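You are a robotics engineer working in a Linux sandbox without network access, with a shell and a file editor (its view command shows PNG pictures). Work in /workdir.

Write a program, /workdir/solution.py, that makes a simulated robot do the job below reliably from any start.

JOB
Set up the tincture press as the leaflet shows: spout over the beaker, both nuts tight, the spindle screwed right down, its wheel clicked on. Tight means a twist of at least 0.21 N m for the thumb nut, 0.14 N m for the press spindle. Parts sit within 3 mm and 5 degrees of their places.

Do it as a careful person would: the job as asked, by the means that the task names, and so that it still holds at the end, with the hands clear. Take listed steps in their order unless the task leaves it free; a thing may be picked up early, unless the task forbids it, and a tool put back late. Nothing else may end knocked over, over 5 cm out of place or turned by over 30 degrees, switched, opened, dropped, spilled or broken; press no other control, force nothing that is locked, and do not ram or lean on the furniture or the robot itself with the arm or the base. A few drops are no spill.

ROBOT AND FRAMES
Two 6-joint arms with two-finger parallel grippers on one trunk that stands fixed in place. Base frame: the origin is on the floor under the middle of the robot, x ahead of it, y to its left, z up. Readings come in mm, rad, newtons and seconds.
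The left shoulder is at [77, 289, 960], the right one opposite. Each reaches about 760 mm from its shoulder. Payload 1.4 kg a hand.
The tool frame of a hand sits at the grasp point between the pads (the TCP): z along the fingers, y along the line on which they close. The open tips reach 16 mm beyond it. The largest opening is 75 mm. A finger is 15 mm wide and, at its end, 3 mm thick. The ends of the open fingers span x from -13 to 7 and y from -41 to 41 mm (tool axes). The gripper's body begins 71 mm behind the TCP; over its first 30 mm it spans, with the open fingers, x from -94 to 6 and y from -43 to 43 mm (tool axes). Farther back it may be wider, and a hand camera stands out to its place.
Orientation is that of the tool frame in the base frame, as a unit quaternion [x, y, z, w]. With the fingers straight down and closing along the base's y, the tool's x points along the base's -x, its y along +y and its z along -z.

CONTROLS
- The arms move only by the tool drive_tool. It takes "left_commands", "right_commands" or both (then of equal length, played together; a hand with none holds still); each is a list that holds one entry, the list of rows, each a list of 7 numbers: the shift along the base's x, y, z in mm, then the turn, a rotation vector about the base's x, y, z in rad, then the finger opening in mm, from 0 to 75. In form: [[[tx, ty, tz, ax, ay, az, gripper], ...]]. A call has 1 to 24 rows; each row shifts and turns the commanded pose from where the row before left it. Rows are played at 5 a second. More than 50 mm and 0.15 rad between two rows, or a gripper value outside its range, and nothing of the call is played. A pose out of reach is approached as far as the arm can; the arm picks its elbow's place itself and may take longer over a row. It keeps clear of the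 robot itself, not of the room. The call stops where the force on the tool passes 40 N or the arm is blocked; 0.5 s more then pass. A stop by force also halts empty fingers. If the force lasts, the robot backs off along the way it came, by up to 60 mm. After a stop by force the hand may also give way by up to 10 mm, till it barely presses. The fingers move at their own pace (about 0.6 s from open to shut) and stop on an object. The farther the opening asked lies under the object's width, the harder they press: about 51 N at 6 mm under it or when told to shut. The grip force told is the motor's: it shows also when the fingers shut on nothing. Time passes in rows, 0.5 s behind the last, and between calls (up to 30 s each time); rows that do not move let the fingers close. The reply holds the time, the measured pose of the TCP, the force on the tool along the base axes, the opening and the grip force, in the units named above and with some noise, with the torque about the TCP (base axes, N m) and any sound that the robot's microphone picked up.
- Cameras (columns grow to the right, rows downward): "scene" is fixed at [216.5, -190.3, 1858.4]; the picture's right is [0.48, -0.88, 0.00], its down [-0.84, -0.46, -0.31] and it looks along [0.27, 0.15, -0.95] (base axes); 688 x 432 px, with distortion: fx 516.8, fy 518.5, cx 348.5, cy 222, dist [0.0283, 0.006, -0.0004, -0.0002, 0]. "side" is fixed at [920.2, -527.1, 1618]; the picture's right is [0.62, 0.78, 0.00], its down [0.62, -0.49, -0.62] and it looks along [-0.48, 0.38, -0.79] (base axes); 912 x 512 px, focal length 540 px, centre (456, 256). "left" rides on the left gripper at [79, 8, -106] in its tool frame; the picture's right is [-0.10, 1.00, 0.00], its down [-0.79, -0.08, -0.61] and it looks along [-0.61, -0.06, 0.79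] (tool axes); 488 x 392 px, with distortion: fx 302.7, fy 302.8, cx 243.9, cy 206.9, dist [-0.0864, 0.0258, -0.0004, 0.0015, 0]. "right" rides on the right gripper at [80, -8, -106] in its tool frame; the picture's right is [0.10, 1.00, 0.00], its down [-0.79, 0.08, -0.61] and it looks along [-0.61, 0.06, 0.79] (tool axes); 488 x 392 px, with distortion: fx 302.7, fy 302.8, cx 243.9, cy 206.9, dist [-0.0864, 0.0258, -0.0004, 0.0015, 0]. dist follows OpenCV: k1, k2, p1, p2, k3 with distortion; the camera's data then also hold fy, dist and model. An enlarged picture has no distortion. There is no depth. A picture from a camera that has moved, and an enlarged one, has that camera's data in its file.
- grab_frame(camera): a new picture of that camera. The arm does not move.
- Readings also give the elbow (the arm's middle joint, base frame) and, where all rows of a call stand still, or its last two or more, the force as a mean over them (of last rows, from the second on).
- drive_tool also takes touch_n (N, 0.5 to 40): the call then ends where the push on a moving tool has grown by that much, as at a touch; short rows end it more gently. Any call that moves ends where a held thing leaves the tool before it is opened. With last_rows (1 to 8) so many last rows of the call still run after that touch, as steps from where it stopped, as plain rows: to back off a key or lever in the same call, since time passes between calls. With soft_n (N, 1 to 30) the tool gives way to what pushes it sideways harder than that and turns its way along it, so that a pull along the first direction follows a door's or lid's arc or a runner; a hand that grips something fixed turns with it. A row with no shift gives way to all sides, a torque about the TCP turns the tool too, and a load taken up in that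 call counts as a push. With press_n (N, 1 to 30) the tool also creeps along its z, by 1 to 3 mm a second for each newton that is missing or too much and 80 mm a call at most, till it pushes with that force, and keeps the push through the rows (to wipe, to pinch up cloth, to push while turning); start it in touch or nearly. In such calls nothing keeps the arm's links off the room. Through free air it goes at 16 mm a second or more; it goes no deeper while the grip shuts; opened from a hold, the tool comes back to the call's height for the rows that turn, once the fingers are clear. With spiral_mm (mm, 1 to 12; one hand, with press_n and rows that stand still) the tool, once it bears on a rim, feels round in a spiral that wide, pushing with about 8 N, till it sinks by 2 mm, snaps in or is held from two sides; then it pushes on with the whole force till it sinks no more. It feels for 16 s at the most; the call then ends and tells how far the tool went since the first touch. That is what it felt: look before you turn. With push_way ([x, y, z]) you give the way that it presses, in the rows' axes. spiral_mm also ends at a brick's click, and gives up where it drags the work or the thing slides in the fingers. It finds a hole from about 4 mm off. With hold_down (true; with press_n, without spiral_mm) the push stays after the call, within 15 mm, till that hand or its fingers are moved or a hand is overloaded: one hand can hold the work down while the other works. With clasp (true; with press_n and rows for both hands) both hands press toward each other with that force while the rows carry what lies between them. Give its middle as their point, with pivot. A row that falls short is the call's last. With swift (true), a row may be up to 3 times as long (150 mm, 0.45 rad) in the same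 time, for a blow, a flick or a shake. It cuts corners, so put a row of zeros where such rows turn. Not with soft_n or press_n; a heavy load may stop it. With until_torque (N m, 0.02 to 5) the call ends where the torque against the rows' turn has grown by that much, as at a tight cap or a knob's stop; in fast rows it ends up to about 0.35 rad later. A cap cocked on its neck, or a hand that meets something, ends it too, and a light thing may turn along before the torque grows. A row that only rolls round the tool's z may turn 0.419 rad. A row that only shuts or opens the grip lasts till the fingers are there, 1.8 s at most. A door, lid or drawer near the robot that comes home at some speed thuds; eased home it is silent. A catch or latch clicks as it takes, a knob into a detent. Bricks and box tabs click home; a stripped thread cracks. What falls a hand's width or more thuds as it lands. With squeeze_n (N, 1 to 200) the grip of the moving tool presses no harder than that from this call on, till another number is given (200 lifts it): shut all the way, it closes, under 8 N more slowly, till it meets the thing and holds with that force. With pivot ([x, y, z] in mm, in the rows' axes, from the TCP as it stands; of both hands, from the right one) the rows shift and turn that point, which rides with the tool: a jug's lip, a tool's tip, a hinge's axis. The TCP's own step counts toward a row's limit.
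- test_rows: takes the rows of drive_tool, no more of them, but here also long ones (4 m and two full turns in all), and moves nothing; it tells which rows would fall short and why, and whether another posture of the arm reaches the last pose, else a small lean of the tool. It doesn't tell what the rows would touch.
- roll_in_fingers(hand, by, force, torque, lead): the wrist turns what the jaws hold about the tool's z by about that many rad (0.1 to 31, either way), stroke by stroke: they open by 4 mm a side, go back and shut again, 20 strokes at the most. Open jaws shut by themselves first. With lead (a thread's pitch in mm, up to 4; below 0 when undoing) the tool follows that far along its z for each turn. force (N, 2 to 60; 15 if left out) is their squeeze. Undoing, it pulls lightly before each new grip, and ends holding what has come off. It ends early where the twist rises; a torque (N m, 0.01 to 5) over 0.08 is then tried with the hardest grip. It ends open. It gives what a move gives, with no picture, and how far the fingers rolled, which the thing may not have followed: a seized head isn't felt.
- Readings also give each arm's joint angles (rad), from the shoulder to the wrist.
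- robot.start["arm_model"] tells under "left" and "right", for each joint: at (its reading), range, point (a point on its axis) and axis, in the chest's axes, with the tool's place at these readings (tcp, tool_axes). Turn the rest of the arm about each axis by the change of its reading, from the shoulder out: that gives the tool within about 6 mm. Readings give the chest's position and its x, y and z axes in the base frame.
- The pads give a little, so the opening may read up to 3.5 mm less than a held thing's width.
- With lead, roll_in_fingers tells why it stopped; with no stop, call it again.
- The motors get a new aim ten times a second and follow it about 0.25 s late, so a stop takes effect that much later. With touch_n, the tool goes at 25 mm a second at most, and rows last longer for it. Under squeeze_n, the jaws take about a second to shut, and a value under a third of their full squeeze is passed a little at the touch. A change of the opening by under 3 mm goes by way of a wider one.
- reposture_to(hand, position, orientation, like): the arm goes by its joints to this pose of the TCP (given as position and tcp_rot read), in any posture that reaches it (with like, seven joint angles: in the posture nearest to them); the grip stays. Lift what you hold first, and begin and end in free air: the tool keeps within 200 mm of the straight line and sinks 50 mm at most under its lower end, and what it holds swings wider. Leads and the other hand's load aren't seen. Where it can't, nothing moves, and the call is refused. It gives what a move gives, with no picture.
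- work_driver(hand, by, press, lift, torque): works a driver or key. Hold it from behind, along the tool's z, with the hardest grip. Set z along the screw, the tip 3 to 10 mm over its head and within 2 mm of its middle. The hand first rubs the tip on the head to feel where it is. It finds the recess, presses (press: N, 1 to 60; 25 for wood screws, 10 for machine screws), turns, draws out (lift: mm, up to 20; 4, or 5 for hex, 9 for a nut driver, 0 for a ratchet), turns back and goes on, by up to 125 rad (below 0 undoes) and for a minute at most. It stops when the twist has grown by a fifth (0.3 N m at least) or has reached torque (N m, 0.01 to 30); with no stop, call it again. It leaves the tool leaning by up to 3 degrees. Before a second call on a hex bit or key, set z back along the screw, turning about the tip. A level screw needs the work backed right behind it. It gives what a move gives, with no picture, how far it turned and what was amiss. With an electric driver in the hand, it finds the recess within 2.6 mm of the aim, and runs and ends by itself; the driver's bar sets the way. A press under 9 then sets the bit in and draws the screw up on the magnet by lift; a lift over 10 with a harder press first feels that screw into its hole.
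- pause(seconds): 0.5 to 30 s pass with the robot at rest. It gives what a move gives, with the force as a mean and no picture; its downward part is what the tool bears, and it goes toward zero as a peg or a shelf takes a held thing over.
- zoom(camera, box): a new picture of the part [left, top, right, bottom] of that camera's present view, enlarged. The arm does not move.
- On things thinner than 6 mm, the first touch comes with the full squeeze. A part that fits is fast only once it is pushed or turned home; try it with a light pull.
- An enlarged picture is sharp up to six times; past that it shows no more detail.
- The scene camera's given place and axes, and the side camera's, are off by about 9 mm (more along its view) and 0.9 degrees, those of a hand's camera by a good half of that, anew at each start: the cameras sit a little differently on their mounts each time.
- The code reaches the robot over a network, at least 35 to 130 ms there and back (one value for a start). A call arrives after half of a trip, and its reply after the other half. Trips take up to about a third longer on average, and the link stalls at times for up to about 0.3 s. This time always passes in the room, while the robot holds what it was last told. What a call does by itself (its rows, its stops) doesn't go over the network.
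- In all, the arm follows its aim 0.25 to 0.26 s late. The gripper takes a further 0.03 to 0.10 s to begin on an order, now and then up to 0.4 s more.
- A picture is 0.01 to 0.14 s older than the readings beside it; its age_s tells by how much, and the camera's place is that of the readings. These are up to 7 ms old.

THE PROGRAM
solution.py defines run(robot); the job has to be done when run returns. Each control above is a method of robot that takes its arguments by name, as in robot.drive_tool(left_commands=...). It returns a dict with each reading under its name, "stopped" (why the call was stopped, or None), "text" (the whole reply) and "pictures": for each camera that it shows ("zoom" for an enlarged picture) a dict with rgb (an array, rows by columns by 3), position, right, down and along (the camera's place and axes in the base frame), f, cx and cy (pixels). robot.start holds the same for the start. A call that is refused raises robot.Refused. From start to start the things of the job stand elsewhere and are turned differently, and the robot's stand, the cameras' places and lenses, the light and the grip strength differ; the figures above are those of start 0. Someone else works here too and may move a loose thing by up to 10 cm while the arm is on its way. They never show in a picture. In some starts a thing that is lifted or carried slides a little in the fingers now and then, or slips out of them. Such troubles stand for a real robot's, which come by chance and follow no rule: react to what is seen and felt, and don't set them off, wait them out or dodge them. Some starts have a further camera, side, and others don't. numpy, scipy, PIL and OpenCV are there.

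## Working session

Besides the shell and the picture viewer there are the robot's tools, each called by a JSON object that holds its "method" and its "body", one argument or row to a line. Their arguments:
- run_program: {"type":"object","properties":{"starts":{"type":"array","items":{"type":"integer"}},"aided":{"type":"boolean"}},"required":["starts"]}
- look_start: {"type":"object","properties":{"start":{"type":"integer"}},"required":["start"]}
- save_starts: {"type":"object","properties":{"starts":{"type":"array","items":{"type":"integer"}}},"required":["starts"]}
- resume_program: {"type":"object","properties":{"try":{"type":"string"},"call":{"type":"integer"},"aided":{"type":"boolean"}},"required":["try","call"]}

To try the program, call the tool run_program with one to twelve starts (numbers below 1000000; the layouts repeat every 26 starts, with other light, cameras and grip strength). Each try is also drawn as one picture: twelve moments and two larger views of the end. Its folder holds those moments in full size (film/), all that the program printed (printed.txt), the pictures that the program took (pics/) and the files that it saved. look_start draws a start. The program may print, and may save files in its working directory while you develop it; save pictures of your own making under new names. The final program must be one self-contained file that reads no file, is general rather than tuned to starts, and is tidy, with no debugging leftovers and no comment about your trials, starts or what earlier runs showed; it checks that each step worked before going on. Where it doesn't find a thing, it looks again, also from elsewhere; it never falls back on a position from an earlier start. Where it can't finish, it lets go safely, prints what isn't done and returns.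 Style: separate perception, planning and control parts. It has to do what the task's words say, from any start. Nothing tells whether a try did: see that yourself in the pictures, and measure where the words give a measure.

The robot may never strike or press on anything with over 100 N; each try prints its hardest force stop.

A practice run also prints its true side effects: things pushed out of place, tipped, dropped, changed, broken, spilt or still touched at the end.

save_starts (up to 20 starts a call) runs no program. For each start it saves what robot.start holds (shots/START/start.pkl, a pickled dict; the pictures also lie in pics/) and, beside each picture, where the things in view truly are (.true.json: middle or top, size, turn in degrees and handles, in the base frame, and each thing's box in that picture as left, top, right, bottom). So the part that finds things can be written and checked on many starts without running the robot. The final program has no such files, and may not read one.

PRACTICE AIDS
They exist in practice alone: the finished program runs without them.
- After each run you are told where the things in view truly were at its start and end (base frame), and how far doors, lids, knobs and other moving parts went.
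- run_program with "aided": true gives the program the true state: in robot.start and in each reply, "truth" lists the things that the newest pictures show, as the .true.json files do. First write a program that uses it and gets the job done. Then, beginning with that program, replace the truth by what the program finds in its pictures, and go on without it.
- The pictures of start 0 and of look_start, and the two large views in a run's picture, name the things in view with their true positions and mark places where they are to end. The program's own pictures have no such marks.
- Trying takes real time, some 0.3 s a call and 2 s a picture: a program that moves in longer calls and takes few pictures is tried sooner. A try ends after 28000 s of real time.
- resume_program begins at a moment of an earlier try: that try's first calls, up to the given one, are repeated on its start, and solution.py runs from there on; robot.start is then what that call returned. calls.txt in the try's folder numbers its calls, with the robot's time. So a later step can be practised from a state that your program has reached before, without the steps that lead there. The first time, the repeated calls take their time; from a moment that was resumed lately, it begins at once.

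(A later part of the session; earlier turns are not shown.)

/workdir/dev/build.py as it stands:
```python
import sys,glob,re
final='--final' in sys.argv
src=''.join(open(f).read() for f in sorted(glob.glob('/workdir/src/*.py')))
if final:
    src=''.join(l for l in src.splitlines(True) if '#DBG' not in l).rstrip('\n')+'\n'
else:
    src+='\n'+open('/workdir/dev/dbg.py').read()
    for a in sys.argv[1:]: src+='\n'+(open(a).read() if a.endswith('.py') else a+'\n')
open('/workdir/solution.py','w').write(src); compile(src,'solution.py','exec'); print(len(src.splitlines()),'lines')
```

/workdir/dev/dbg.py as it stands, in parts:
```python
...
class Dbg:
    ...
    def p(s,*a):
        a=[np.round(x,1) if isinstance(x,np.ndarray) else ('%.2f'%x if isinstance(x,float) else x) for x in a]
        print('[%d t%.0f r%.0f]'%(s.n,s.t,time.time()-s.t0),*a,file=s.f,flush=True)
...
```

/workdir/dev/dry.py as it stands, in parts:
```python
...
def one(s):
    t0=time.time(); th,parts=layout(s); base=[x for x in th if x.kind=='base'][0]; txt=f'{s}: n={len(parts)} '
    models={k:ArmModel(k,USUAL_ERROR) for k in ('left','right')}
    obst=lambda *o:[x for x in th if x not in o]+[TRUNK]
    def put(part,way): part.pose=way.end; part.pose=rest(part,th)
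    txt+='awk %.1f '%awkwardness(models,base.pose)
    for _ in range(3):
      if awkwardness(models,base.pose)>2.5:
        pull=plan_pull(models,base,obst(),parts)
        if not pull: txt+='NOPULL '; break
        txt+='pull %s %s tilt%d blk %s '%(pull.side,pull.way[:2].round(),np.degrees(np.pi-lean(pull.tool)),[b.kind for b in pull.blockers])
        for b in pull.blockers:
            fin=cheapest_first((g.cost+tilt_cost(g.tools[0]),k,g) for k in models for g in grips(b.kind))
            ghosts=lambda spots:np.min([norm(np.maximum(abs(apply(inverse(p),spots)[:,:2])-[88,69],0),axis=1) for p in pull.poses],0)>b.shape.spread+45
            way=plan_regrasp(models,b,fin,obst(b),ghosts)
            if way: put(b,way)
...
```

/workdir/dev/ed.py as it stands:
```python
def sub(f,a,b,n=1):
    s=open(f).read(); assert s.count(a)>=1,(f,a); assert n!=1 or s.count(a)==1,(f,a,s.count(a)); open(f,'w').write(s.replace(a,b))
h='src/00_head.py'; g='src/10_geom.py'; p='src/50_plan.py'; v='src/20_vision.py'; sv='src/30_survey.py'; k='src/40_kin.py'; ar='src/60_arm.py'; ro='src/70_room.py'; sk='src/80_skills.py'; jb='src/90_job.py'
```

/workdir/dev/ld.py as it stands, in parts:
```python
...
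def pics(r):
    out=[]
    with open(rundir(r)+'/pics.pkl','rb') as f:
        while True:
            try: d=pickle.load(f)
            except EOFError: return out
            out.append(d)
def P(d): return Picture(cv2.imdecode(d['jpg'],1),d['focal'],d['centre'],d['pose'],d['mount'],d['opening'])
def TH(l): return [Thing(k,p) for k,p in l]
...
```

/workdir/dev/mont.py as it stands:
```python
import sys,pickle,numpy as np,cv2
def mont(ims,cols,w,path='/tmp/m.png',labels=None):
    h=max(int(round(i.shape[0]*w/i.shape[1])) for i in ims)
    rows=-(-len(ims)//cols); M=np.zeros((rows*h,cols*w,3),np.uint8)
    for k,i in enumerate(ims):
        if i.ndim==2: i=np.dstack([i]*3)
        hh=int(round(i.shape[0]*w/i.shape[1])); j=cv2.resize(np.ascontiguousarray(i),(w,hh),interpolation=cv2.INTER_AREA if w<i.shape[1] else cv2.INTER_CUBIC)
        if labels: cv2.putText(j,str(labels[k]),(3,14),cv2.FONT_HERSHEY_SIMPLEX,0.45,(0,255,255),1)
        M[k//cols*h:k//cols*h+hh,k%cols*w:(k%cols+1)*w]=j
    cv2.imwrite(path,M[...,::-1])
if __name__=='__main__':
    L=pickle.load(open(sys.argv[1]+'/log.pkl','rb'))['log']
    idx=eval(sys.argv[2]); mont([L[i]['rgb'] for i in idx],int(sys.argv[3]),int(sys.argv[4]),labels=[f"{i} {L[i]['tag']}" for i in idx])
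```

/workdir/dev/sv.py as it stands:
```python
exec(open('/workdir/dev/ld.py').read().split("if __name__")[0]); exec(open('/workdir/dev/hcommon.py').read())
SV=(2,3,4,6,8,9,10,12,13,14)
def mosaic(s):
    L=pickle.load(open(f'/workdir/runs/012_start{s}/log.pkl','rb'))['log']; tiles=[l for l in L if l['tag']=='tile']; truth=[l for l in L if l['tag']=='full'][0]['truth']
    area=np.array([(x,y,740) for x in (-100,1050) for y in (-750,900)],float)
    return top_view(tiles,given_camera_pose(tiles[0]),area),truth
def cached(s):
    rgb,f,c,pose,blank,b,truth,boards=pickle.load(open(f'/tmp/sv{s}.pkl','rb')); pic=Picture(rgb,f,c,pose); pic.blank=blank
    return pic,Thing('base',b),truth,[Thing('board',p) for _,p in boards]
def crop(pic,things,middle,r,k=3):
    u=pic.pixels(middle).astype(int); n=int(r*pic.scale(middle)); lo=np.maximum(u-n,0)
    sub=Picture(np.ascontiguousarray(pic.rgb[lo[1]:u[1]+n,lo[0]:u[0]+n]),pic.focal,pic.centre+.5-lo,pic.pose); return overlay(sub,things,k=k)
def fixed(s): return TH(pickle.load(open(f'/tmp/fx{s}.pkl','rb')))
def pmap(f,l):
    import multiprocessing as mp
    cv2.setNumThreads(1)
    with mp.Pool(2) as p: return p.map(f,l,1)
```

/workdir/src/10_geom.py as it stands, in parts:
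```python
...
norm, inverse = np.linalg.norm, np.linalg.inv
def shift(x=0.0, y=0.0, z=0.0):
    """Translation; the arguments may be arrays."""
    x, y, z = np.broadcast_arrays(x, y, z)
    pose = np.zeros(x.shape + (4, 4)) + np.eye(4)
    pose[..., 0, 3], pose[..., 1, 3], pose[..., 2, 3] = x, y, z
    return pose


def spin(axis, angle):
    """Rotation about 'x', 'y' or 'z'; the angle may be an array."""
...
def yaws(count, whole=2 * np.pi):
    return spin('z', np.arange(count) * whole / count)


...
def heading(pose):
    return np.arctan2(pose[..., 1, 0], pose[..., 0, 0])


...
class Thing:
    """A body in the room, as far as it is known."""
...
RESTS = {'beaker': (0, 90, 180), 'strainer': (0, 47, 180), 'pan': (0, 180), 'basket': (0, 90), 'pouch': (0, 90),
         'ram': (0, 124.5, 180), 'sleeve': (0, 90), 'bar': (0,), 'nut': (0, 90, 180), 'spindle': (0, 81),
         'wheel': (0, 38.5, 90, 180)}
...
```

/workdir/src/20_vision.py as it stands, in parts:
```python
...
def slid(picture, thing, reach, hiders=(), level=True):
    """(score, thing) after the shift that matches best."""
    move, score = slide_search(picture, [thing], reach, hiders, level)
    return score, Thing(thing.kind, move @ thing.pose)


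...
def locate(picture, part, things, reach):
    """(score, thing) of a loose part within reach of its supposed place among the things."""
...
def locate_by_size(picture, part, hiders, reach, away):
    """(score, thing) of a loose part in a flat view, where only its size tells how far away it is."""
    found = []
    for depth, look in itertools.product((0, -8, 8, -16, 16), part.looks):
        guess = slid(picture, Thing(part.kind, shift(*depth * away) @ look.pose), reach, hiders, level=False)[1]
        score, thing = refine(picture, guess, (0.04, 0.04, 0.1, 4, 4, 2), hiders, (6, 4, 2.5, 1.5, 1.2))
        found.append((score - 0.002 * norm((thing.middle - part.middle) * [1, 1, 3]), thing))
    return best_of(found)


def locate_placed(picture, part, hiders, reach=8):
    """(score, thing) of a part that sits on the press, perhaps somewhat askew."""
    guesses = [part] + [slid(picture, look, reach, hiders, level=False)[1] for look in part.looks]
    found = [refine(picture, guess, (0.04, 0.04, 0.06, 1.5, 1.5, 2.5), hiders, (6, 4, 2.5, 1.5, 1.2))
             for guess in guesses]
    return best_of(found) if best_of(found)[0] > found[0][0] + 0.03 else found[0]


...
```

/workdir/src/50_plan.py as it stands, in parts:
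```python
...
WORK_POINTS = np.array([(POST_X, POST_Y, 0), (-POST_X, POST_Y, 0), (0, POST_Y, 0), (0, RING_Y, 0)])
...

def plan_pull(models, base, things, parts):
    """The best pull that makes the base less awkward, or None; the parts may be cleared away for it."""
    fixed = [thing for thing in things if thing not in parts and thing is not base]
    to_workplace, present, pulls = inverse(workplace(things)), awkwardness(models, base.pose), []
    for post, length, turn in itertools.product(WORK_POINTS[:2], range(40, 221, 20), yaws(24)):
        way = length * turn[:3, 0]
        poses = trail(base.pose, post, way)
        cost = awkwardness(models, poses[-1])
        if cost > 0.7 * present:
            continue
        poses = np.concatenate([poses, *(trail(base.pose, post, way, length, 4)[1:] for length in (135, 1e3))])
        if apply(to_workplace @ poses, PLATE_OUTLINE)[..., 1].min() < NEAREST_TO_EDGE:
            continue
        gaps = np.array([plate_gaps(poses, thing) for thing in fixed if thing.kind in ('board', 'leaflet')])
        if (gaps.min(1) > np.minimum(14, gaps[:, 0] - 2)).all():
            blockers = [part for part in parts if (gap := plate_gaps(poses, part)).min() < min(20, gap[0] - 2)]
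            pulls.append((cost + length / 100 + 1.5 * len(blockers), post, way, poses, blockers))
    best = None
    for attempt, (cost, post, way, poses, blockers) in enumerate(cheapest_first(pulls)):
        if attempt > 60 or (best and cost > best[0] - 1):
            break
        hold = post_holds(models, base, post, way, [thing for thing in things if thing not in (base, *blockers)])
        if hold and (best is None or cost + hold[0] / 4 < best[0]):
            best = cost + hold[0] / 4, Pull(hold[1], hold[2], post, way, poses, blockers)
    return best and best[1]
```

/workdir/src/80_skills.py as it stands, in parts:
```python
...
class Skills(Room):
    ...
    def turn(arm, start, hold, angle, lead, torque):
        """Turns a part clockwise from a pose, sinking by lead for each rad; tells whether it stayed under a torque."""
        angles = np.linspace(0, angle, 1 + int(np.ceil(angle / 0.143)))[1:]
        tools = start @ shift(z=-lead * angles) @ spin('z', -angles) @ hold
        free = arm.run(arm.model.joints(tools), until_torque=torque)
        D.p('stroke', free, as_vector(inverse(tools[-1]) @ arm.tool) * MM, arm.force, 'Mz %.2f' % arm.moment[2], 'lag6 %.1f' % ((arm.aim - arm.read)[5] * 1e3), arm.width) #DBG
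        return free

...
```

```bash
cd /workdir; export OMP_NUM_THREADS=1; sed -i 's/base.pose)>2.5/base.pose)>1.0/' dev/dry.py; cat > dev/t1.py <<'EOF'
from ld import *
def tr(d,kind,near):
    K={'pan':'drip pan','sleeve':'spacer sleeve'}
    c=[t for t in d['truth'] if t['name']==K[kind]]
    if not c: return None
    t=min(c,key=lambda t:norm(np.array(t['centre'])-near)); return t['centre'],t['yaw'],t['tilt']
for s in (2,3,4,5,6,7,9):
  for i,d in enumerate(pics('026_start%d'%s)):
    if not d['things']: continue
    t=TH(d['things'])[0]; p=P(d); H=TH(d['hiders'])
    if d['tag']=='pan':
        t0=time.time(); sc,th=locate(p,t,H,24); print(s,i,'pan %.2f yaw %.1f was %.1f'%(sc,np.degrees(heading(th.pose)),np.degrees(heading(t.pose))),tr(d,'pan',t.middle),'%.1fs'%(time.time()-t0))
    if d['tag']=='placed' and t.kind=='pan':
        sc,th=locate_placed(p,t,H); print(s,i,' placed %.2f yaw %.1f was %.1f'%(sc,np.degrees(heading(th.pose)),np.degrees(heading(t.pose))),tr(d,'pan',t.middle))
    if d['tag'] in RESTS:
        sight=(t.middle-p.eye)/norm(t.middle-p.eye)
        if sight[2]>-.55:
            T=tr(d,t.kind,t.middle) if t.kind in('pan','sleeve') else None
            for off in ((0,0,0),(5,5,0),(-8,6,0)):
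                g=Thing(t.kind,shift(*off)@t.pose) if not T else Thing(t.kind,shift(*(np.array(T[0])-t.middle+off))@t.pose)
                sc,th=locate(p,g,H,24); print(s,i,t.kind,'flat %.2f'%sight[2],'%.2f'%sc,th.middle,'was',t.middle,T)
EOF
cd dev; python3 t1.py; cd ..; time python3 dev/dry.py 2>&1 | cut -c1-330
```

```text
2 52 pan 0.53 yaw 13.7 was 10.1 ([561.0, 331.0, 759.0], 13.0, 0) 4.9s
2 62  placed 0.42 yaw -82.0 was -83.8 ([408.0, -134.0, 822.0], -92.0, 0)
2 228 spindle flat -0.53 0.58 [ 622.44 -538.49  774.74] was [ 622.62 -538.58  774.61] None
2 228 spindle flat -0.53 0.56 [ 622.61 -538.58  774.62] was [ 622.62 -538.58  774.61] None
2 228 spindle flat -0.53 0.54 [ 622.61 -538.57  774.62] was [ 622.62 -538.58  774.61] None
3 43 pan 0.51 yaw -88.0 was -89.1 ([532.0, 532.0, 758.0], -89.0, 18) 6.5s
3 46 pan 0.57 yaw -149.5 was -149.6 ([481.0, 433.0, 759.0], -151.0, 0) 5.2s
3 56  placed 0.55 yaw 97.0 was 97.0 ([411.0, 32.0, 822.0], 96.0, 0)
3 113 sleeve flat -0.38 0.82 [ 738.1  -262.8   769.35] was [ 738.53 -262.67  769.26] ([729.0, -264.0, 769.0], 72.0, 0)
3 113 sleeve flat -0.38 0.83 [ 738.88 -262.57  769.19] was [ 738.53 -262.67  769.26] ([729.0, -264.0, 769.0], 72.0, 0)
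3 113 sleeve flat -0.38 0.81 [ 738.31 -262.74  769.31] was [ 738.53 -262.67  769.26] ([729.0, -264.0, 769.0], 72.0, 0)
4 43 pan 0.59 yaw -174.8 was -175.1 ([632.0, 379.0, 759.0], -173.0, 0) 5.8s
4 46 pan 0.57 yaw 62.3 was 62.3 ([391.0, 99.0, 751.0], 63.0, 0) 5.9s
4 56  placed 0.46 yaw -62.4 was -62.5 ([451.0, -74.0, 822.0], -62.0, 0)
4 116 sleeve flat -0.45 0.78 [650.52 -26.69 770.91] was [650.61 -26.6  770.86] ([660.0, -22.0, 769.0], -138.0, 0)
4 116 sleeve flat -0.45 0.77 [650.52 -26.69 770.92] was [650.61 -26.6  770.86] ([660.0, -22.0, 769.0], -138.0, 0)
4 116 sleeve flat -0.45 0.78 [650.49 -26.72 770.93] was [650.61 -26.6  770.86] ([660.0, -22.0, 769.0], -138.0, 0)
5 61 pan 0.54 yaw 5.2 was 5.1 ([704.0, 400.0, 751.0], 5.0, 0) 0.9s
5 61 pan flat -0.42 0.49 [721.8  406.45 753.82] was [724.4  406.97 752.82] ([704.0, 400.0, 751.0], 5.0, 0)
5 61 pan flat -0.42 0.51 [723.85 406.92 753.1 ] was [724.4  406.97 752.82] ([704.0, 400.0, 751.0], 5.0, 0)
5 61 pan flat -0.42 0.40 [713.75 404.2  756.94] was [724.4  406.97 752.82] ([704.0, 400.0, 751.0], 5.0, 0)
5 64 pan 0.54 yaw -57.6 was -57.6 ([459.0, 32.0, 751.0], -58.0, 0) 5.8s
5 74  placed 0.50 yaw -79.0 was -79.1 ([451.0, -134.0, 822.0], -80.0, 0)
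5 123 sleeve flat -0.44 0.84 [ 739.63 -298.23  772.78] was [ 724.39 -293.51  776.6 ] ([721.0, -301.0, 777.0], 49.0, 0)
5 123 sleeve flat -0.44 0.86 [ 740.28 -298.37  772.62] was [ 724.39 -293.51  776.6 ] ([721.0, -301.0, 777.0], 49.0, 0)
5 123 sleeve flat -0.44 0.60 [ 725.84 -293.92  776.19] was [ 724.39 -293.51  776.6 ] ([721.0, -301.0, 777.0], 49.0, 0)
5 157 sleeve flat -0.32 0.17 [ 741.   -286.42  744.64] was [ 789.09 -308.67  769.64] ([756.0, -308.0, 749.0], 80.0, 90)
5 157 sleeve flat -0.32 0.28 [ 778.32 -308.57  773.02] was [ 789.09 -308.67  769.64] ([756.0, -308.0, 749.0], 80.0, 90)
5 157 sleeve flat -0.32 0.19 [ 740.39 -286.46  744.9 ] was [ 789.09 -308.67  769.64] ([756.0, -308.0, 749.0], 80.0, 90)
5 170 sleeve flat -0.31 0.16 [ 740.92 -286.3   745.96] was [ 798.81 -307.97  769.98] ([756.0, -308.0, 749.0], 80.0, 90)
5 170 sleeve flat -0.31 0.26 [ 776.47 -308.21  775.21] was [ 798.81 -307.97  769.98] ([756.0, -308.0, 749.0], 80.0, 90)
5 170 sleeve flat -0.31 0.15 [ 740.58 -282.31  746.34] was [ 798.81 -307.97  769.98] ([756.0, -308.0, 749.0], 80.0, 90)
5 183 sleeve flat -0.31 0.16 [ 741.32 -290.51  746.06] was [ 802.72 -308.05  769.81] ([756.0, -308.0, 749.0], 80.0, 90)
5 183 sleeve flat -0.31 0.21 [ 775.77 -308.49  774.58] was [ 802.72 -308.05  769.81] ([756.0, -308.0, 749.0], 80.0, 90)
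5 183 sleeve flat -0.31 0.15 [ 740.43 -282.11  746.24] was [ 802.72 -308.05  769.81] ([756.0, -308.0, 749.0], 80.0, 90)
5 196 sleeve flat -0.31 0.17 [ 757.5  -305.86  743.4 ] was [ 816.98 -306.86  770.06] ([756.0, -308.0, 749.0], 80.0, 90)
5 196 sleeve flat -0.31 0.18 [ 761.97 -305.73  741.65] was [ 816.98 -306.86  770.06] ([756.0, -308.0, 749.0], 80.0, 90)
5 196 sleeve flat -0.31 0.21 [ 781.2  -280.54  779.43] was [ 816.98 -306.86  770.06] ([756.0, -308.0, 749.0], 80.0, 90)
5 209 sleeve flat -0.30 0.17 [ 741.04 -286.22  746.97] was [ 814.53 -307.12  771.13] ([756.0, -308.0, 749.0], 80.0, 90)
5 209 sleeve flat -0.30 0.10 [ 761.49 -288.14  732.89] was [ 814.53 -307.12  771.13] ([756.0, -308.0, 749.0], 80.0, 90)
5 209 sleeve flat -0.30 0.19 [ 740.47 -286.29  747.23] was [ 814.53 -307.12  771.13] ([756.0, -308.0, 749.0], 80.0, 90)
6 37 pan 0.57 yaw -31.1 was -30.9 ([564.0, 507.0, 759.0], -31.0, 0) 5.9s
6 40 pan 0.59 yaw 30.8 was 30.8 ([433.0, 480.0, 759.0], 32.0, 0) 4.4s
6 50  placed 0.55 yaw 95.2 was 95.1 ([462.0, 141.0, 822.0], 96.0, 0)
7 52 pan 0.60 yaw 100.5 was 100.5 ([524.0, 56.0, 751.0], 100.0, 0) 4.7s
7 62  placed 0.57 yaw -18.3 was -18.3 ([399.0, -104.0, 822.0], -18.0, 0)
7 188 spindle flat -0.52 0.55 [ 665.55 -419.3   773.31] was [ 665.53 -419.29  773.32] None
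7 188 spindle flat -0.52 0.54 [ 665.31 -419.25  773.47] was [ 665.53 -419.29  773.32] None
7 188 spindle flat -0.52 0.53 [ 665.36 -419.26  773.43] was [ 665.53 -419.29  773.32] None
9 43 pan 0.66 yaw 124.5 was 124.5 ([445.0, 256.0, 759.0], 125.0, 0) 5.9s
9 53  placed 0.44 yaw 44.9 was 44.9 ([414.0, -91.0, 822.0], 45.0, 0)
9 114 pouch flat -0.42 0.58 [ 442.03 -120.85  769.67] was [ 469.95 -140.99  775.99] None
9 114 pouch flat -0.42 0.18 [ 448.71 -114.19  777.91] was [ 469.95 -140.99  775.99] None
9 114 pouch flat -0.42 0.20 [ 467.59 -144.78  776.97] was [ 469.95 -140.99  775.99] None
9 129 pouch flat -0.46 0.22 [ 468.43 -144.06  775.47] was [ 468.27 -144.26  775.56] None
9 129 pouch flat -0.46 0.24 [ 440.3  -141.57  773.27] was [ 468.27 -144.26  775.56] None
9 129 pouch flat -0.46 0.22 [ 466.77 -146.31  774.94] was [ 468.27 -144.26  775.56] None
1: n=13 awk 0.0 |beak l12 c3|stra l0 c6|pan l0 c4|bask l0 c2|pouc l-30 c11|ram l0 c4|slee r-15 c5|slee r-30 c5|bar r-15 c7|nut r-15 c11 s180|nut r-30 c16 s112|spin r-30 c10 s135|whee r34 c6 7s
2: n=13 awk 23.2 pull right [-87. -50.] tilt62 blk ['sleeve'] -> 0.7 (6s) |beak l-30 c6|stra r0 c7|pan l-29 c11|bask l-30 c8|pouc re r0 c5|ram r0 c5|slee r-15 c5|slee r-30 c5|bar r-15 c11|nut r-15 c12 s165|nut r-15 c11 s172|spin re r-30 c11 s142|whee r-15 c5 12s
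0: n=13 awk 76.2 pull right [-193.   52.] tilt62 blk ['basket', 'pouch'] -> 3.8 (9s) pull right [-39.  10.] tilt62 blk [] -> 0.3 (12s) |beak l0 c2|stra l12 c7|pan l0 c7|bask l0 c2|pouc l0 c4|ram l0 c4|slee r-30 c9|slee l-15 c5|bar re l-15 c7|nut re l-15 c12 s149|nut r-30 c17 s112|spin re l-15 c9 s157|whee r-30 c6 25s
3: n=13 awk 6.1 pull left [-20.  35.] tilt62 blk [] -> 0.7 (4s) |beak r-30 c4|stra l0 c7|pan re l0 c6|bask l0 c2|pouc l0 c5|ram l-30 c7|slee l12 c5|slee re r-15 c5|bar r-30 c10|nut l-15 c11 s180|nut r-15 c11 s172|spin r-30 c12 s119|whee r34 c6 17s
4: n=13 awk 6.2 pull left [-28. -28.] tilt62 blk [] -> 1.8 (4s) NOPULL |beak l-30 c4|stra l12 c7|pan re l0 c6|bask l-30 c4|pouc re r-15 c6|ram l-30 c6|slee re r-15 c5|slee re l-30 c5|bar re r24 c8|nut r-15 c11 s172|nut r-15 c13 s135|spin r-30 c10 s142|whee r-15 c11 22s
6: n=13 awk 0.9 |beak l-15 c3|stra l12 c7|pan re l0 c6|bask l0 c2|pouc l0 c5|ram l0 c4|slee l12 c5|slee l-30 c5|bar re l-15 c8|nut l-15 c11 s180|nut l-30 c13 s149|spin re l-30 c10 s149|whee re l-15 c5 15s
5: n=13 awk 79.1 pull right [-104.  -60.] tilt62 blk ['strainer', 'bar'] -> 8.8 (11s) NOPULL |beak r0 c2|stra l-30 c8|pan re r0 c4|bask re r-15 c3|pouc re r12 c5|ram re r0 c5|slee r-15 c5|slee re r-30 c5|bar r-15 c8|nut r0 c9 s180|nut r-30 c17 s97|spin r-30 c12 s142|whee r-30 c6 28s
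7: n=13 awk 61.2 pull right [-200.    0.] tilt62 blk ['strainer'] -> 2.7 (6s) pull left [-28. -28.] tilt62 blk [] -> 0.0 (10s) |beak l-30 c7|stra r0 c6|pan r-30 c10|bask l-30 c4|pouc l-30 c7|ram r0 c4|slee r-15 c5|slee r12 c5|bar r-15 c8|nut r-15 c12 s165|nut r0 c9 s180|spin re r-15 c10 s142|whee r24 c5 16s
8: n=13 awk 6.9 pull right [-42.  42.] tilt62 blk [] -> 0.2 (8s) |beak l0 c2|stra l0 c6|pan l-30 c9|bask l0 c2|pouc l0 c4|ram l12 c5|slee l-15 c5|slee r-30 c5|bar re l-15 c7|nut l-30 c13 s157|nut l-30 c12 s180|spin r-30 c17 s74|whee r-30 c6 18s
9: n=13 awk 14.9 pull right [-87.  50.] tilt62 blk ['beaker'] -> 0.9 (7s) |beak r-15 c3|stra r-30 c8|pan l0 c5|bask l-30 c5|pouc l12 c5|ram r0 c4|slee l-15 c5|slee r12 c4|bar r-15 c8|nut r-30 c15 s119|nut r0 c9 s180|spin r-30 c10 s142|whee r-15 c5 15s
10: n=13 awk 0.0 |beak l12 c2|stra l0 c7|pan l0 c6|bask l0 c2|pouc l0 c4|ram l0 c4|slee re l0 c5|slee re l-15 c5|bar l-30 c10|nut l0 c9 s180|nut right10 l-15 c11 s180|spin re l0 c7 s180|whee l-30 c6 12s
12: n=13 awk 0.9 |beak l24 c4|stra l0 c6|pan l0 c17|bask l0 c2|pouc l0 c4|ram l0 c4|slee l-30 c5|slee r-30 c5|bar re l-15 c7|nut re l-15 c14 s127|nut r-30 c17 s97|spin re l-15 c9 s157|whee r-30 c7 9s
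11: n=13 awk 21.5 pull left [-87. -50.] tilt62 blk ['strainer'] -> 0.6 (7s) |beak l12 c3|stra r0 c6|pan re r0 c4|bask l45 c7|pouc l-30 c7|ram l-30 c6|slee r-15 c5|slee r-15 c5|bar re r12 c8|nut r-15 c11 s180|nut r-15 c12 s149|spin r-30 c10 s149|whee r-15 c5 24s
14: n=13 awk 0.9 |beak l12 c3|stra l0 c7|pan re l0 c4|bask l0 c2|pouc l0 c5|ram l0 c5|slee r12 c5|slee r-30 c9|bar r-15 c9|nut r0 c9 s180|nut r-30 c15 s135|spin r-30 c10 s142|whee r-15 c5 11s
13: n=13 awk 32.7 pull left [-120.    0.] tilt62 blk ['ram'] -> 1.4 (10s) pull left [-39.  10.] tilt62 blk [] -> 0.0 (17s) |beak l0 c3|stra l0 c6|pan l0 c13|bask l0 c2|pouc l0 c4|ram l0 c4|slee r-15 c5|slee right0 r-15 c5|bar l-30 c9|nut l0 c9 s180|nut r-15 c12 s149|spin r-30 c10 s142|whee r24 c5 28s
15: n=13 awk 3.1 pull right [-10.  39.] tilt62 blk [] -> 1.2 (2s) pull right [-10.  39.] tilt62 blk ['pouch'] -> 0.0 (8s) |beak r12 c3|stra l-30 c8|pan l0 c6|bask l0 c3|pouc l0 c4|ram l0 c4|slee r-30 c5|slee r-30 c5|bar re l0 c7|nut l-30 c13 s165|nut r0 c9 s180|spin r-30 c11 s127|whee r24 c5 19s
real	2m33.201s
user	4m34.077s
sys	0m0.861s
```

```bash
cd /workdir; export OMP_NUM_THREADS=1; cat > /tmp/e2.py <<'EOF'
exec(open('/workdir/dev/ed.py').read())
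sub(v,"(0, -8, 8, -16, 16), part.looks","range(-24, 25, 8), part.looks")
sub(v,"""    guesses = [part] + [slid(picture, look, reach, hiders, level=False)[1] for look in part.looks]
""","""    looks = part.looks
    if part.kind == 'pan':
        looks = [Thing(part.kind, part.pose @ turn) for turn in spin('z', np.linspace(-0.18, 0.18, 7))]
    guesses = [part] + [slid(picture, look, reach, hiders, level=False)[1] for look in looks]
""")
sub(p,'''def plan_pull(models, base, things, parts):
    """The best pull that makes the base less awkward, or None; the parts may be cleared away for it."""
''','''def plan_pull(models, base, things, parts, lengths=(135, 1000)):
    """The best pull that makes the base less awkward, or None; the parts may be cleared away for it.

    If possible, there is also room for the base to swing in faster or more slowly, as by these trailing lengths.
    """
''')
sub(p,"for length in (135, 1e3))])","for length in lengths)])")
sub(p,"""    for post, length, turn in itertools.product(WORK_POINTS[:2], range(40, 221, 20), yaws(24)):
        way = length * turn[:3, 0]
""","""    for post, distance, turn in itertools.product(WORK_POINTS[:2], range(40, 221, 20), yaws(24)):
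        way = distance * turn[:3, 0]
""")
sub(p,"cost + length / 100 +","cost + distance / 100 +")
sub(p,"""    return best and best[1]
""","""    if best is None and lengths and present > 2.5:
        return plan_pull(models, base, things, parts, ())
    return best and best[1]
""")
EOF
python3 /tmp/e2.py; python3 dev/dry.py "[5,4]" 2>&1 | cut -c1-330; cd dev; python3 t1.py | grep "placed\|^5 123"
```

```text
4: n=13 awk 6.2 pull left [-28. -28.] tilt62 blk [] -> 1.8 (3s) NOPULL |beak l-30 c4|stra l12 c7|pan re l0 c6|bask l-30 c4|pouc re r-15 c6|ram l-30 c6|slee re r-15 c5|slee re l-30 c5|bar re r24 c8|nut r-15 c11 s172|nut r-15 c13 s135|spin r-30 c10 s142|whee r-15 c11 21s
5: n=13 awk 79.1 pull right [-104.  -60.] tilt62 blk ['strainer', 'bar'] -> 8.8 (12s) pull left [-30. -52.] tilt62 blk [] -> 1.5 (17s) NOPULL |beak r0 c2|stra r-30 c8|pan re r0 c5|bask re r0 c2|pouc re r0 c4|ram re r0 c5|slee r-15 c5|slee re r-30 c5|bar r-15 c8|nut r0 c9 s180|nut r-30 c14 s142|spin r-30 c11 s157|whee r24 c5 33s
2 62  placed 0.48 yaw -90.6 was -83.8 ([408.0, -134.0, 822.0], -92.0, 0)
3 56  placed 0.55 yaw 97.0 was 97.0 ([411.0, 32.0, 822.0], 96.0, 0)
4 56  placed 0.46 yaw -62.4 was -62.5 ([451.0, -74.0, 822.0], -62.0, 0)
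5 74  placed 0.50 yaw -79.0 was -79.1 ([451.0, -134.0, 822.0], -80.0, 0)
5 123 sleeve flat -0.44 0.84 [ 740.74 -298.48  772.5 ] was [ 724.39 -293.51  776.6 ] ([721.0, -301.0, 777.0], 49.0, 0)
5 123 sleeve flat -0.44 0.86 [ 740.28 -298.37  772.62] was [ 724.39 -293.51  776.6 ] ([721.0, -301.0, 777.0], 49.0, 0)
5 123 sleeve flat -0.44 0.82 [ 739.32 -298.15  772.85] was [ 724.39 -293.51  776.6 ] ([721.0, -301.0, 777.0], 49.0, 0)
6 50  placed 0.55 yaw 95.2 was 95.1 ([462.0, 141.0, 822.0], 96.0, 0)
7 62  placed 0.57 yaw -18.3 was -18.3 ([399.0, -104.0, 822.0], -18.0, 0)
9 53  placed 0.44 yaw 44.9 was 44.9 ([414.0, -91.0, 822.0], 45.0, 0)
```

```bash
cd /workdir; python3 dev/build.py dev/hcommon.py dev/h8.py; cat > dev/lint.py <<'EOF'
import ast,builtins,symtable,re,sys
src=open('/workdir/solution.py').read(); main=src.split('import pickle, time, sys, os')[0]
top=symtable.symtable(src,'s','exec'); G={s.get_name() for s in top.get_symbols() if s.is_assigned() or s.is_imported() or s.is_namespace()}|set(dir(builtins))
def walk(t):
    for s in t.get_symbols():
        if s.is_global() and s.is_referenced() and s.get_name() not in G: print('undefined',s.get_name(),t.get_name())
    for c in t.get_children(): walk(c)
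walk(symtable.symtable(main,'s','exec'))
tree=ast.parse(main)
defs={n.name for n in ast.walk(tree) if isinstance(n,(ast.FunctionDef,ast.ClassDef))}|{n.attr for n in ast.walk(tree) if isinstance(n,ast.Attribute) and isinstance(n.ctx,ast.Store)}
for n in ast.walk(tree):
    if isinstance(n,ast.Attribute) and isinstance(n.value,ast.Name) and n.value.id in('self','arm','model','step','pick','part','way','pull','grip','picture') and n.attr not in defs and not hasattr(__import__('numpy').zeros(1),n.attr): print('attr?',n.value.id,n.attr,n.lineno)
names=defs|{t.id for n in tree.body if isinstance(n,ast.Assign) for x in n.targets for t in ast.walk(x) if isinstance(t,ast.Name)}
clean='\n'.join(l for l in main.splitlines() if '#DBG' not in l)
for n in sorted(names):
    if len(re.findall(r'\b'+n+r'\b',clean))<2 and not n.startswith('__') and n!='run': print('unused',n)
for i,l in enumerate(main.splitlines()):
    if len(l)>120 and '#DBG' not in l: print('long',i+1,l.strip()[:50])
EOF
python3 dev/lint.py
```

```text
2859 lines
unused MM
long 703 for swing, look in [(None, part), *itertools.produ
long 1872 """Nudges the tool till its weighted error is smal
long 2601 at_seat = step and any(norm(place(arm.tool) - plac
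```

{"method": "run_program", "body": {
  "starts": [0,1,5,8,10,11,12,13],
  "aided": true
}}

```text
start 0: the program ran to its end; ended at 2349 s after 1149 calls; force stops 1, the hardest at 40 N; side effects: press basket on the floor; picture: runs/028_start0/film.png
truly, at the start (base frame, mm): press base middle [539.0, -7.0, 834.0], turned -81.0 degrees; porcelain beaker middle [294.0, 305.0, 769.0], turned 46.0 degrees; little strainer middle [571.0, 294.0, 759.0], turned -75.0 degrees; drip pan middle [574.0, 420.0, 759.0], turned 69.0 degrees; punched basket middle [393.0, 8.0, 768.0], turned -167.0 degrees; herb pouch middle [307.0, 40.0, 762.0], turned -19.0 degrees; wooden ram middle [460.0, 193.0, 765.0], turned 66.0 degrees; spacer sleeve middle [559.0, -184.0, 769.0], turned -33.0 degrees; spacer sleeve middle [318.0, -116.0, 769.0], turned 149.0 degrees; cross bar middle [517.0, -487.0, 750.0], turned 1.0 degrees; thumb nut middle [437.0, -191.0, 748.0], turned -14.0 degrees; thumb nut middle [275.0, -275.0, 748.0], turned 96.0 degrees; press spindle middle [513.0, -366.0, 781.0], turned 101.0 degrees; hand wheel middle [344.0, -336.0, 760.0], turned -17.0 degrees; basket parts board middle [444.0, 309.0, 752.0], turned -90.0 degrees; screw parts board middle [465.0, -345.0, 756.0], turned -90.0 degrees
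truly, at the end (base frame, mm): press base middle [373.0, -65.0, 834.0], turned -82.0 degrees; porcelain beaker middle [334.0, -70.0, 775.0], turned 152.0 degrees; little strainer middle [336.0, -67.0, 793.0], turned -114.0 degrees; drip pan middle [392.0, -62.0, 822.0], turned -83.0 degrees; punched basket middle [540.0, -16.0, 28.0], turned -28.0 degrees; herb pouch middle [419.0, 301.0, 770.0], turned 26.0 degrees; wooden ram middle [460.0, 193.0, 765.0], turned 66.0 degrees; spacer sleeve middle [559.0, -184.0, 769.0], turned -33.0 degrees; spacer sleeve middle [375.0, -252.0, 777.0], turned 166.0 degrees; cross bar middle [517.0, -487.0, 750.0], turned 1.0 degrees; thumb nut middle [437.0, -191.0, 748.0], turned -14.0 degrees; thumb nut middle [275.0, -275.0, 748.0], turned 96.0 degrees; press spindle middle [513.0, -366.0, 781.0], turned 101.0 degrees; hand wheel middle [344.0, -336.0, 760.0], turned -17.0 degrees
Giving up: the basket is not where it was.
Not done: basket in the pan, pouch in the basket, ram on the pouch, first sleeve on its post, second sleeve on its post, bar on the posts, first nut tight, second nut tight, spindle screwed down, wheel clicked on
1149 2349 4904

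start 1: the program ran to its end; ended at 2431 s after 975 calls; force stops 0; side effects: press spindle on the floor; picture: runs/028_start1/film.png
truly, at the start (base frame, mm): press base middle [314.0, 43.0, 834.0], turned -83.0 degrees; porcelain beaker middle [360.0, 198.0, 769.0], turned -25.0 degrees; little strainer middle [293.0, -99.0, 751.0], turned -165.0 degrees; drip pan middle [497.0, 83.0, 751.0], turned -68.0 degrees; punched basket middle [300.0, 411.0, 776.0], turned -38.0 degrees; herb pouch middle [661.0, 271.0, 762.0], turned 147.0 degrees; wooden ram middle [440.0, 228.0, 765.0], turned -147.0 degrees; spacer sleeve middle [525.0, -300.0, 777.0], turned 72.0 degrees; spacer sleeve middle [454.0, -437.0, 769.0], turned 147.0 degrees; cross bar middle [468.0, -112.0, 750.0], turned -2.0 degrees; thumb nut middle [266.0, -217.0, 756.0], turned -41.0 degrees; thumb nut middle [368.0, -283.0, 756.0], turned 99.0 degrees; press spindle middle [547.0, -416.0, 781.0], turned 165.0 degrees; hand wheel middle [257.0, -351.0, 760.0], turned -80.0 degrees; screw parts board middle [411.0, -290.0, 756.0], turned -91.0 degrees; basket parts board middle [421.0, 321.0, 752.0], turned -90.0 degrees
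truly, at the end (base frame, mm): press base middle [314.0, 43.0, 834.0], turned -83.0 degrees; porcelain beaker middle [275.0, 37.0, 775.0], turned -110.0 degrees; little strainer middle [274.0, 38.0, 793.0], turned -38.0 degrees; drip pan middle [332.0, 45.0, 822.0], turned -82.0 degrees; punched basket middle [344.0, 47.0, 848.0], turned -149.0 degrees; herb pouch middle [343.0, 46.0, 842.0], turned 110.0 degrees; wooden ram middle [343.0, 46.0, 881.0], turned -169.0 degrees; spacer sleeve middle [352.0, -19.0, 873.0], turned 152.0 degrees; spacer sleeve middle [337.0, 112.0, 873.0], turned -150.0 degrees; cross bar middle [345.0, 47.0, 912.0], turned 96.0 degrees; thumb nut middle [352.0, -19.0, 926.0], turned 16.0 degrees; thumb nut middle [337.0, 112.0, 926.0], turned -175.0 degrees; press spindle middle [538.0, -683.0, 12.0], turned 174.0 degrees; hand wheel middle [257.0, -351.0, 760.0], turned -80.0 degrees
Giving up: the spindle is not in sight.
Not done: spindle screwed down, wheel clicked on
969 2430 5461

start 5: the program ran to its end; ended at 2209 s after 1136 calls; force stops 0; side effects: none; picture: runs/028_start5/film.png
truly, at the start (base frame, mm): press base middle [569.0, -74.0, 834.0], turned -147.0 degrees; porcelain beaker middle [369.0, 9.0, 761.0], turned 161.0 degrees; little strainer middle [381.0, -77.0, 751.0], turned -116.0 degrees; drip pan middle [704.0, 400.0, 751.0], turned 5.0 degrees; punched basket middle [417.0, 320.0, 776.0], turned -91.0 degrees; herb pouch middle [512.0, 317.0, 770.0], turned 2.0 degrees; wooden ram middle [548.0, 148.0, 765.0], turned 100.0 degrees; spacer sleeve middle [497.0, -555.0, 769.0], turned 135.0 degrees; spacer sleeve middle [721.0, -301.0, 777.0], turned 49.0 degrees; cross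 bar middle [519.0, -312.0, 758.0], turned 83.0 degrees; thumb nut middle [375.0, -328.0, 748.0], turned -69.0 degrees; thumb nut middle [453.0, -362.0, 756.0], turned -23.0 degrees; press spindle middle [605.0, -529.0, 773.0], turned -157.0 degrees; hand wheel middle [427.0, -513.0, 760.0], turned 123.0 degrees; basket parts board middle [547.0, 221.0, 752.0], turned -91.0 degrees; screw parts board middle [565.0, -395.0, 756.0], turned -90.0 degrees
truly, at the end (base frame, mm): press base middle [455.0, -155.0, 834.0], turned 175.0 degrees; porcelain beaker middle [459.0, -117.0, 775.0], turned -168.0 degrees; little strainer middle [462.0, -119.0, 793.0], turned -14.0 degrees; drip pan middle [454.0, -174.0, 822.0], turned 178.0 degrees; punched basket middle [453.0, -186.0, 848.0], turned -98.0 degrees; herb pouch middle [453.0, -188.0, 842.0], turned 43.0 degrees; wooden ram middle [453.0, -187.0, 881.0], turned -143.0 degrees; spacer sleeve middle [519.0, -191.0, 873.0], turned 176.0 degrees; spacer sleeve middle [387.0, -181.0, 873.0], turned 92.0 degrees; cross bar middle [453.0, -187.0, 912.0], turned 175.0 degrees; thumb nut middle [387.0, -181.0, 926.0], turned 31.0 degrees; thumb nut middle [519.0, -192.0, 926.0], turned 31.0 degrees; press spindle middle [453.0, -187.0, 932.0], turned -119.0 degrees; hand wheel middle [453.0, -187.0, 967.0], turned 98.0 degrees
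The press is set up.
1135 2209 5073

start 8: the program ran to its end; ended at 1835 s after 933 calls; force stops 0; side effects: none; picture: runs/028_start8/film.png
truly, at the start (base frame, mm): press base middle [404.0, 27.0, 834.0], turned -37.0 degrees; porcelain beaker middle [409.0, 341.0, 769.0], turned 37.0 degrees; little strainer middle [541.0, 222.0, 751.0], turned -165.0 degrees; drip pan middle [602.0, 422.0, 755.0], turned 22.0 degrees; punched basket middle [515.0, 303.0, 776.0], turned -90.0 degrees; herb pouch middle [371.0, 474.0, 770.0], turned 145.0 degrees; wooden ram middle [518.0, 534.0, 757.0], turned 166.0 degrees; spacer sleeve middle [274.0, -152.0, 777.0], turned 176.0 degrees; spacer sleeve middle [488.0, -403.0, 769.0], turned 96.0 degrees; cross bar middle [440.0, -245.0, 758.0], turned -90.0 degrees; thumb nut middle [385.0, -139.0, 756.0], turned -133.0 degrees; thumb nut middle [283.0, -237.0, 756.0], turned 87.0 degrees; press spindle middle [525.0, -273.0, 781.0], turned -111.0 degrees; hand wheel middle [345.0, -322.0, 760.0], turned -139.0 degrees; basket parts board middle [415.0, 365.0, 752.0], turned -90.0 degrees; screw parts board middle [415.0, -245.0, 756.0], turned -90.0 degrees
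truly, at the end (base frame, mm): press base middle [363.0, 43.0, 834.0], turned -50.0 degrees; porcelain beaker middle [333.0, 19.0, 775.0], turned -105.0 degrees; little strainer middle [333.0, 19.0, 793.0], turned -141.0 degrees; drip pan middle [378.0, 56.0, 822.0], turned -50.0 degrees; punched basket middle [388.0, 64.0, 848.0], turned -141.0 degrees; herb pouch middle [388.0, 64.0, 842.0], turned 138.0 degrees; wooden ram middle [388.0, 65.0, 881.0], turned -169.0 degrees; spacer sleeve middle [429.0, 13.0, 873.0], turned -143.0 degrees; spacer sleeve middle [345.0, 114.0, 873.0], turned 167.0 degrees; cross bar middle [387.0, 64.0, 912.0], turned 130.0 degrees; thumb nut middle [429.0, 12.0, 926.0], turned -100.0 degrees; thumb nut middle [345.0, 114.0, 926.0], turned -165.0 degrees; press spindle middle [387.0, 64.0, 932.0], turned -11.0 degrees; hand wheel middle [387.0, 64.0, 967.0], turned -155.0 degrees
The press is set up.
933 1835 4712

start 10: the program ran to its end; ended at 1477 s after 710 calls; force stops 0; side effects: none; picture: runs/028_start10/film.png
truly, at the start (base frame, mm): press base middle [370.0, 406.0, 834.0], turned -146.0 degrees; porcelain beaker middle [220.0, 484.0, 769.0], turned 16.0 degrees; little strainer middle [294.0, 545.0, 755.0], turned 53.0 degrees; drip pan middle [152.0, 732.0, 759.0], turned 131.0 degrees; punched basket middle [2.0, 496.0, 774.0], turned -63.0 degrees; herb pouch middle [228.0, 626.0, 770.0], turned 15.0 degrees; wooden ram middle [34.0, 600.0, 765.0], turned 145.0 degrees; spacer sleeve middle [672.0, 259.0, 777.0], turned 39.0 degrees; spacer sleeve middle [718.0, 241.0, 777.0], turned -85.0 degrees; cross bar middle [574.0, 145.0, 758.0], turned -83.0 degrees; thumb nut middle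 [418.0, 126.0, 756.0], turned -100.0 degrees; thumb nut middle [438.0, 53.0, 754.0], turned -55.0 degrees; press spindle middle [746.0, 161.0, 773.0], turned -155.0 degrees; hand wheel middle [529.0, 7.0, 760.0], turned -113.0 degrees; basket parts board middle [153.0, 593.0, 752.0], turned -42.0 degrees; tincture press leaflet middle [573.0, 582.0, 873.0], turned -46.0 degrees
truly, at the end (base frame, mm): press base middle [370.0, 406.0, 834.0], turned -146.0 degrees; porcelain beaker middle [348.0, 437.0, 775.0], turned 80.0 degrees; little strainer middle [347.0, 438.0, 793.0], turned -48.0 degrees; drip pan middle [380.0, 389.0, 822.0], turned -145.0 degrees; punched basket middle [385.0, 379.0, 848.0], turned 136.0 degrees; herb pouch middle [386.0, 378.0, 842.0], turned -25.0 degrees; wooden ram middle [386.0, 379.0, 881.0], turned 75.0 degrees; spacer sleeve middle [332.0, 343.0, 873.0], turned 73.0 degrees; spacer sleeve middle [442.0, 417.0, 873.0], turned -37.0 degrees; cross bar middle [387.0, 380.0, 912.0], turned 34.0 degrees; thumb nut middle [333.0, 343.0, 926.0], turned 9.0 degrees; thumb nut middle [438.0, 53.0, 754.0], turned -55.0 degrees; press spindle middle [746.0, 161.0, 773.0], turned -155.0 degrees; hand wheel middle [529.0, 7.0, 760.0], turned -113.0 degrees; basket parts board middle [153.0, 593.0, 752.0], turned -42.0 degrees
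Giving up: the left arm was stopped: out of reach.
Not done: second nut tight, spindle screwed down, wheel clicked on
710 1477 4384

start 11: the program ran to its end; ended at 2255 s after 1065 calls; force stops 4, the hardest at 40 N; side effects: none; picture: runs/028_start11/film.png
truly, at the start (base frame, mm): press base middle [465.0, -38.0, 834.0], turned -98.0 degrees; porcelain beaker middle [272.0, -10.0, 761.0], turned 177.0 degrees; little strainer middle [333.0, -116.0, 751.0], turned -7.0 degrees; drip pan middle [574.0, 365.0, 759.0], turned 115.0 degrees; punched basket middle [244.0, 313.0, 774.0], turned -99.0 degrees; herb pouch middle [451.0, 436.0, 762.0], turned 94.0 degrees; wooden ram middle [550.0, 166.0, 765.0], turned -54.0 degrees; spacer sleeve middle [492.0, -332.0, 777.0], turned -111.0 degrees; spacer sleeve middle [251.0, -129.0, 769.0], turned 73.0 degrees; cross bar middle [629.0, -409.0, 750.0], turned 85.0 degrees; thumb nut middle [287.0, -258.0, 756.0], turned 139.0 degrees; thumb nut middle [266.0, -362.0, 756.0], turned 86.0 degrees; press spindle middle [448.0, -391.0, 781.0], turned 47.0 degrees; hand wheel middle [415.0, -462.0, 760.0], turned -71.0 degrees; basket parts board middle [415.0, 265.0, 752.0], turned -90.0 degrees; screw parts board middle [415.0, -345.0, 756.0], turned -90.0 degrees
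truly, at the end (base frame, mm): press base middle [372.0, -51.0, 834.0], turned -36.0 degrees; porcelain beaker middle [350.0, -83.0, 775.0], turned -54.0 degrees; little strainer middle [350.0, -83.0, 793.0], turned -145.0 degrees; drip pan middle [383.0, -35.0, 822.0], turned -36.0 degrees; punched basket middle [391.0, -27.0, 848.0], turned -45.0 degrees; herb pouch middle [390.0, -28.0, 842.0], turned 88.0 degrees; wooden ram middle [391.0, -27.0, 881.0], turned -88.0 degrees; spacer sleeve middle [337.0, 13.0, 873.0], turned -70.0 degrees; spacer sleeve middle [444.0, -65.0, 873.0], turned 17.0 degrees; cross bar middle [391.0, -26.0, 912.0], turned 144.0 degrees; thumb nut middle [444.0, -64.0, 926.0], turned -175.0 degrees; thumb nut middle [337.0, 13.0, 926.0], turned -86.0 degrees; press spindle middle [391.0, -26.0, 932.0], turned 173.0 degrees; hand wheel middle [391.0, -26.0, 967.0], turned -10.0 degrees
The press is set up.
1065 2255 5044

start 12: the program ran to its end; ended at 1689 s after 902 calls; force stops 0; side effects: none; picture: runs/028_start12/film.png
truly, at the start (base frame, mm): press base middle [386.0, 67.0, 834.0], turned -27.0 degrees; porcelain beaker middle [558.0, 179.0, 766.0], turned 138.0 degrees; little strainer middle [340.0, -90.0, 751.0], turned 180.0 degrees; drip pan middle [698.0, 337.0, 751.0], turned -57.0 degrees; punched basket middle [382.0, 429.0, 776.0], turned 177.0 degrees; herb pouch middle [462.0, 517.0, 762.0], turned -34.0 degrees; wooden ram middle [428.0, 228.0, 765.0], turned -137.0 degrees; spacer sleeve middle [340.0, -211.0, 777.0], turned -177.0 degrees; spacer sleeve middle [456.0, -105.0, 769.0], turned -9.0 degrees; cross bar middle [717.0, -359.0, 750.0], turned -88.0 degrees;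 thumb nut middle [513.0, -217.0, 756.0], turned -100.0 degrees; thumb nut middle [400.0, -275.0, 756.0], turned 103.0 degrees; press spindle middle [564.0, -386.0, 781.0], turned -132.0 degrees; hand wheel middle [313.0, -391.0, 760.0], turned -146.0 degrees; basket parts board middle [465.0, 315.0, 752.0], turned -90.0 degrees; screw parts board middle [450.0, -288.0, 756.0], turned -87.0 degrees
truly, at the end (base frame, mm): press base middle [386.0, 67.0, 834.0], turned -27.0 degrees; porcelain beaker middle [369.0, 32.0, 775.0], turned -55.0 degrees; little strainer middle [369.0, 34.0, 793.0], turned -162.0 degrees; drip pan middle [394.0, 84.0, 822.0], turned -27.0 degrees; punched basket middle [400.0, 95.0, 848.0], turned 135.0 degrees; herb pouch middle [400.0, 96.0, 842.0], turned -46.0 degrees; wooden ram middle [400.0, 95.0, 881.0], turned -150.0 degrees; spacer sleeve middle [341.0, 125.0, 873.0], turned -140.0 degrees; spacer sleeve middle [459.0, 65.0, 873.0], turned -20.0 degrees; cross bar middle [400.0, 95.0, 912.0], turned -27.0 degrees; thumb nut middle [459.0, 65.0, 926.0], turned -12.0 degrees; thumb nut middle [341.0, 124.0, 926.0], turned 3.0 degrees; press spindle middle [400.0, 95.0, 932.0], turned -15.0 degrees; hand wheel middle [400.0, 95.0, 967.0], turned -52.0 degrees
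The press is set up.
899 1688 4404

start 13: the program ran to its end; ended at 2267 s after 1070 calls; force stops 1, the hardest at 40 N; side effects: none; picture: runs/028_start13/film.png
truly, at the start (base frame, mm): press base middle [479.0, 35.0, 834.0], turned 176.0 degrees; porcelain beaker middle [530.0, 347.0, 769.0], turned 1.0 degrees; little strainer middle [301.0, 237.0, 755.0], turned -180.0 degrees; drip pan middle [629.0, 412.0, 752.0], turned -124.0 degrees; punched basket middle [427.0, 187.0, 768.0], turned 60.0 degrees; herb pouch middle [462.0, 493.0, 770.0], turned -179.0 degrees; wooden ram middle [322.0, 109.0, 757.0], turned 2.0 degrees; spacer sleeve middle [291.0, -249.0, 777.0], turned 131.0 degrees; spacer sleeve middle [569.0, -116.0, 749.0], turned -4.0 degrees; cross bar middle [428.0, -85.0, 750.0], turned -7.0 degrees; thumb nut middle [245.0, -49.0, 748.0], turned 142.0 degrees; thumb nut middle [335.0, -192.0, 756.0], turned 81.0 degrees; press spindle middle [515.0, -301.0, 781.0], turned 77.0 degrees; hand wheel middle [259.0, -352.0, 760.0], turned -30.0 degrees; screw parts board middle [414.0, -264.0, 756.0], turned -94.0 degrees; basket parts board middle [422.0, 376.0, 752.0], turned -90.0 degrees
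truly, at the end (base frame, mm): press base middle [443.0, -34.0, 834.0], turned 131.0 degrees; porcelain beaker middle [472.0, -9.0, 775.0], turned 163.0 degrees; little strainer middle [472.0, -10.0, 793.0], turned 137.0 degrees; drip pan middle [429.0, -47.0, 822.0], turned 133.0 degrees; punched basket middle [421.0, -55.0, 848.0], turned 30.0 degrees; herb pouch middle [420.0, -53.0, 842.0], turned -79.0 degrees; wooden ram middle [422.0, -56.0, 881.0], turned -16.0 degrees; spacer sleeve middle [376.0, -5.0, 873.0], turned 111.0 degrees; spacer sleeve middle [463.0, -104.0, 873.0], turned -175.0 degrees; cross bar middle [420.0, -55.0, 912.0], turned 131.0 degrees; thumb nut middle [376.0, -5.0, 926.0], turned -173.0 degrees; thumb nut middle [464.0, -104.0, 926.0], turned 151.0 degrees; hand wheel middle [420.0, -55.0, 967.0], turned -126.0 degrees
The press is set up.
1070 2267 5455
```

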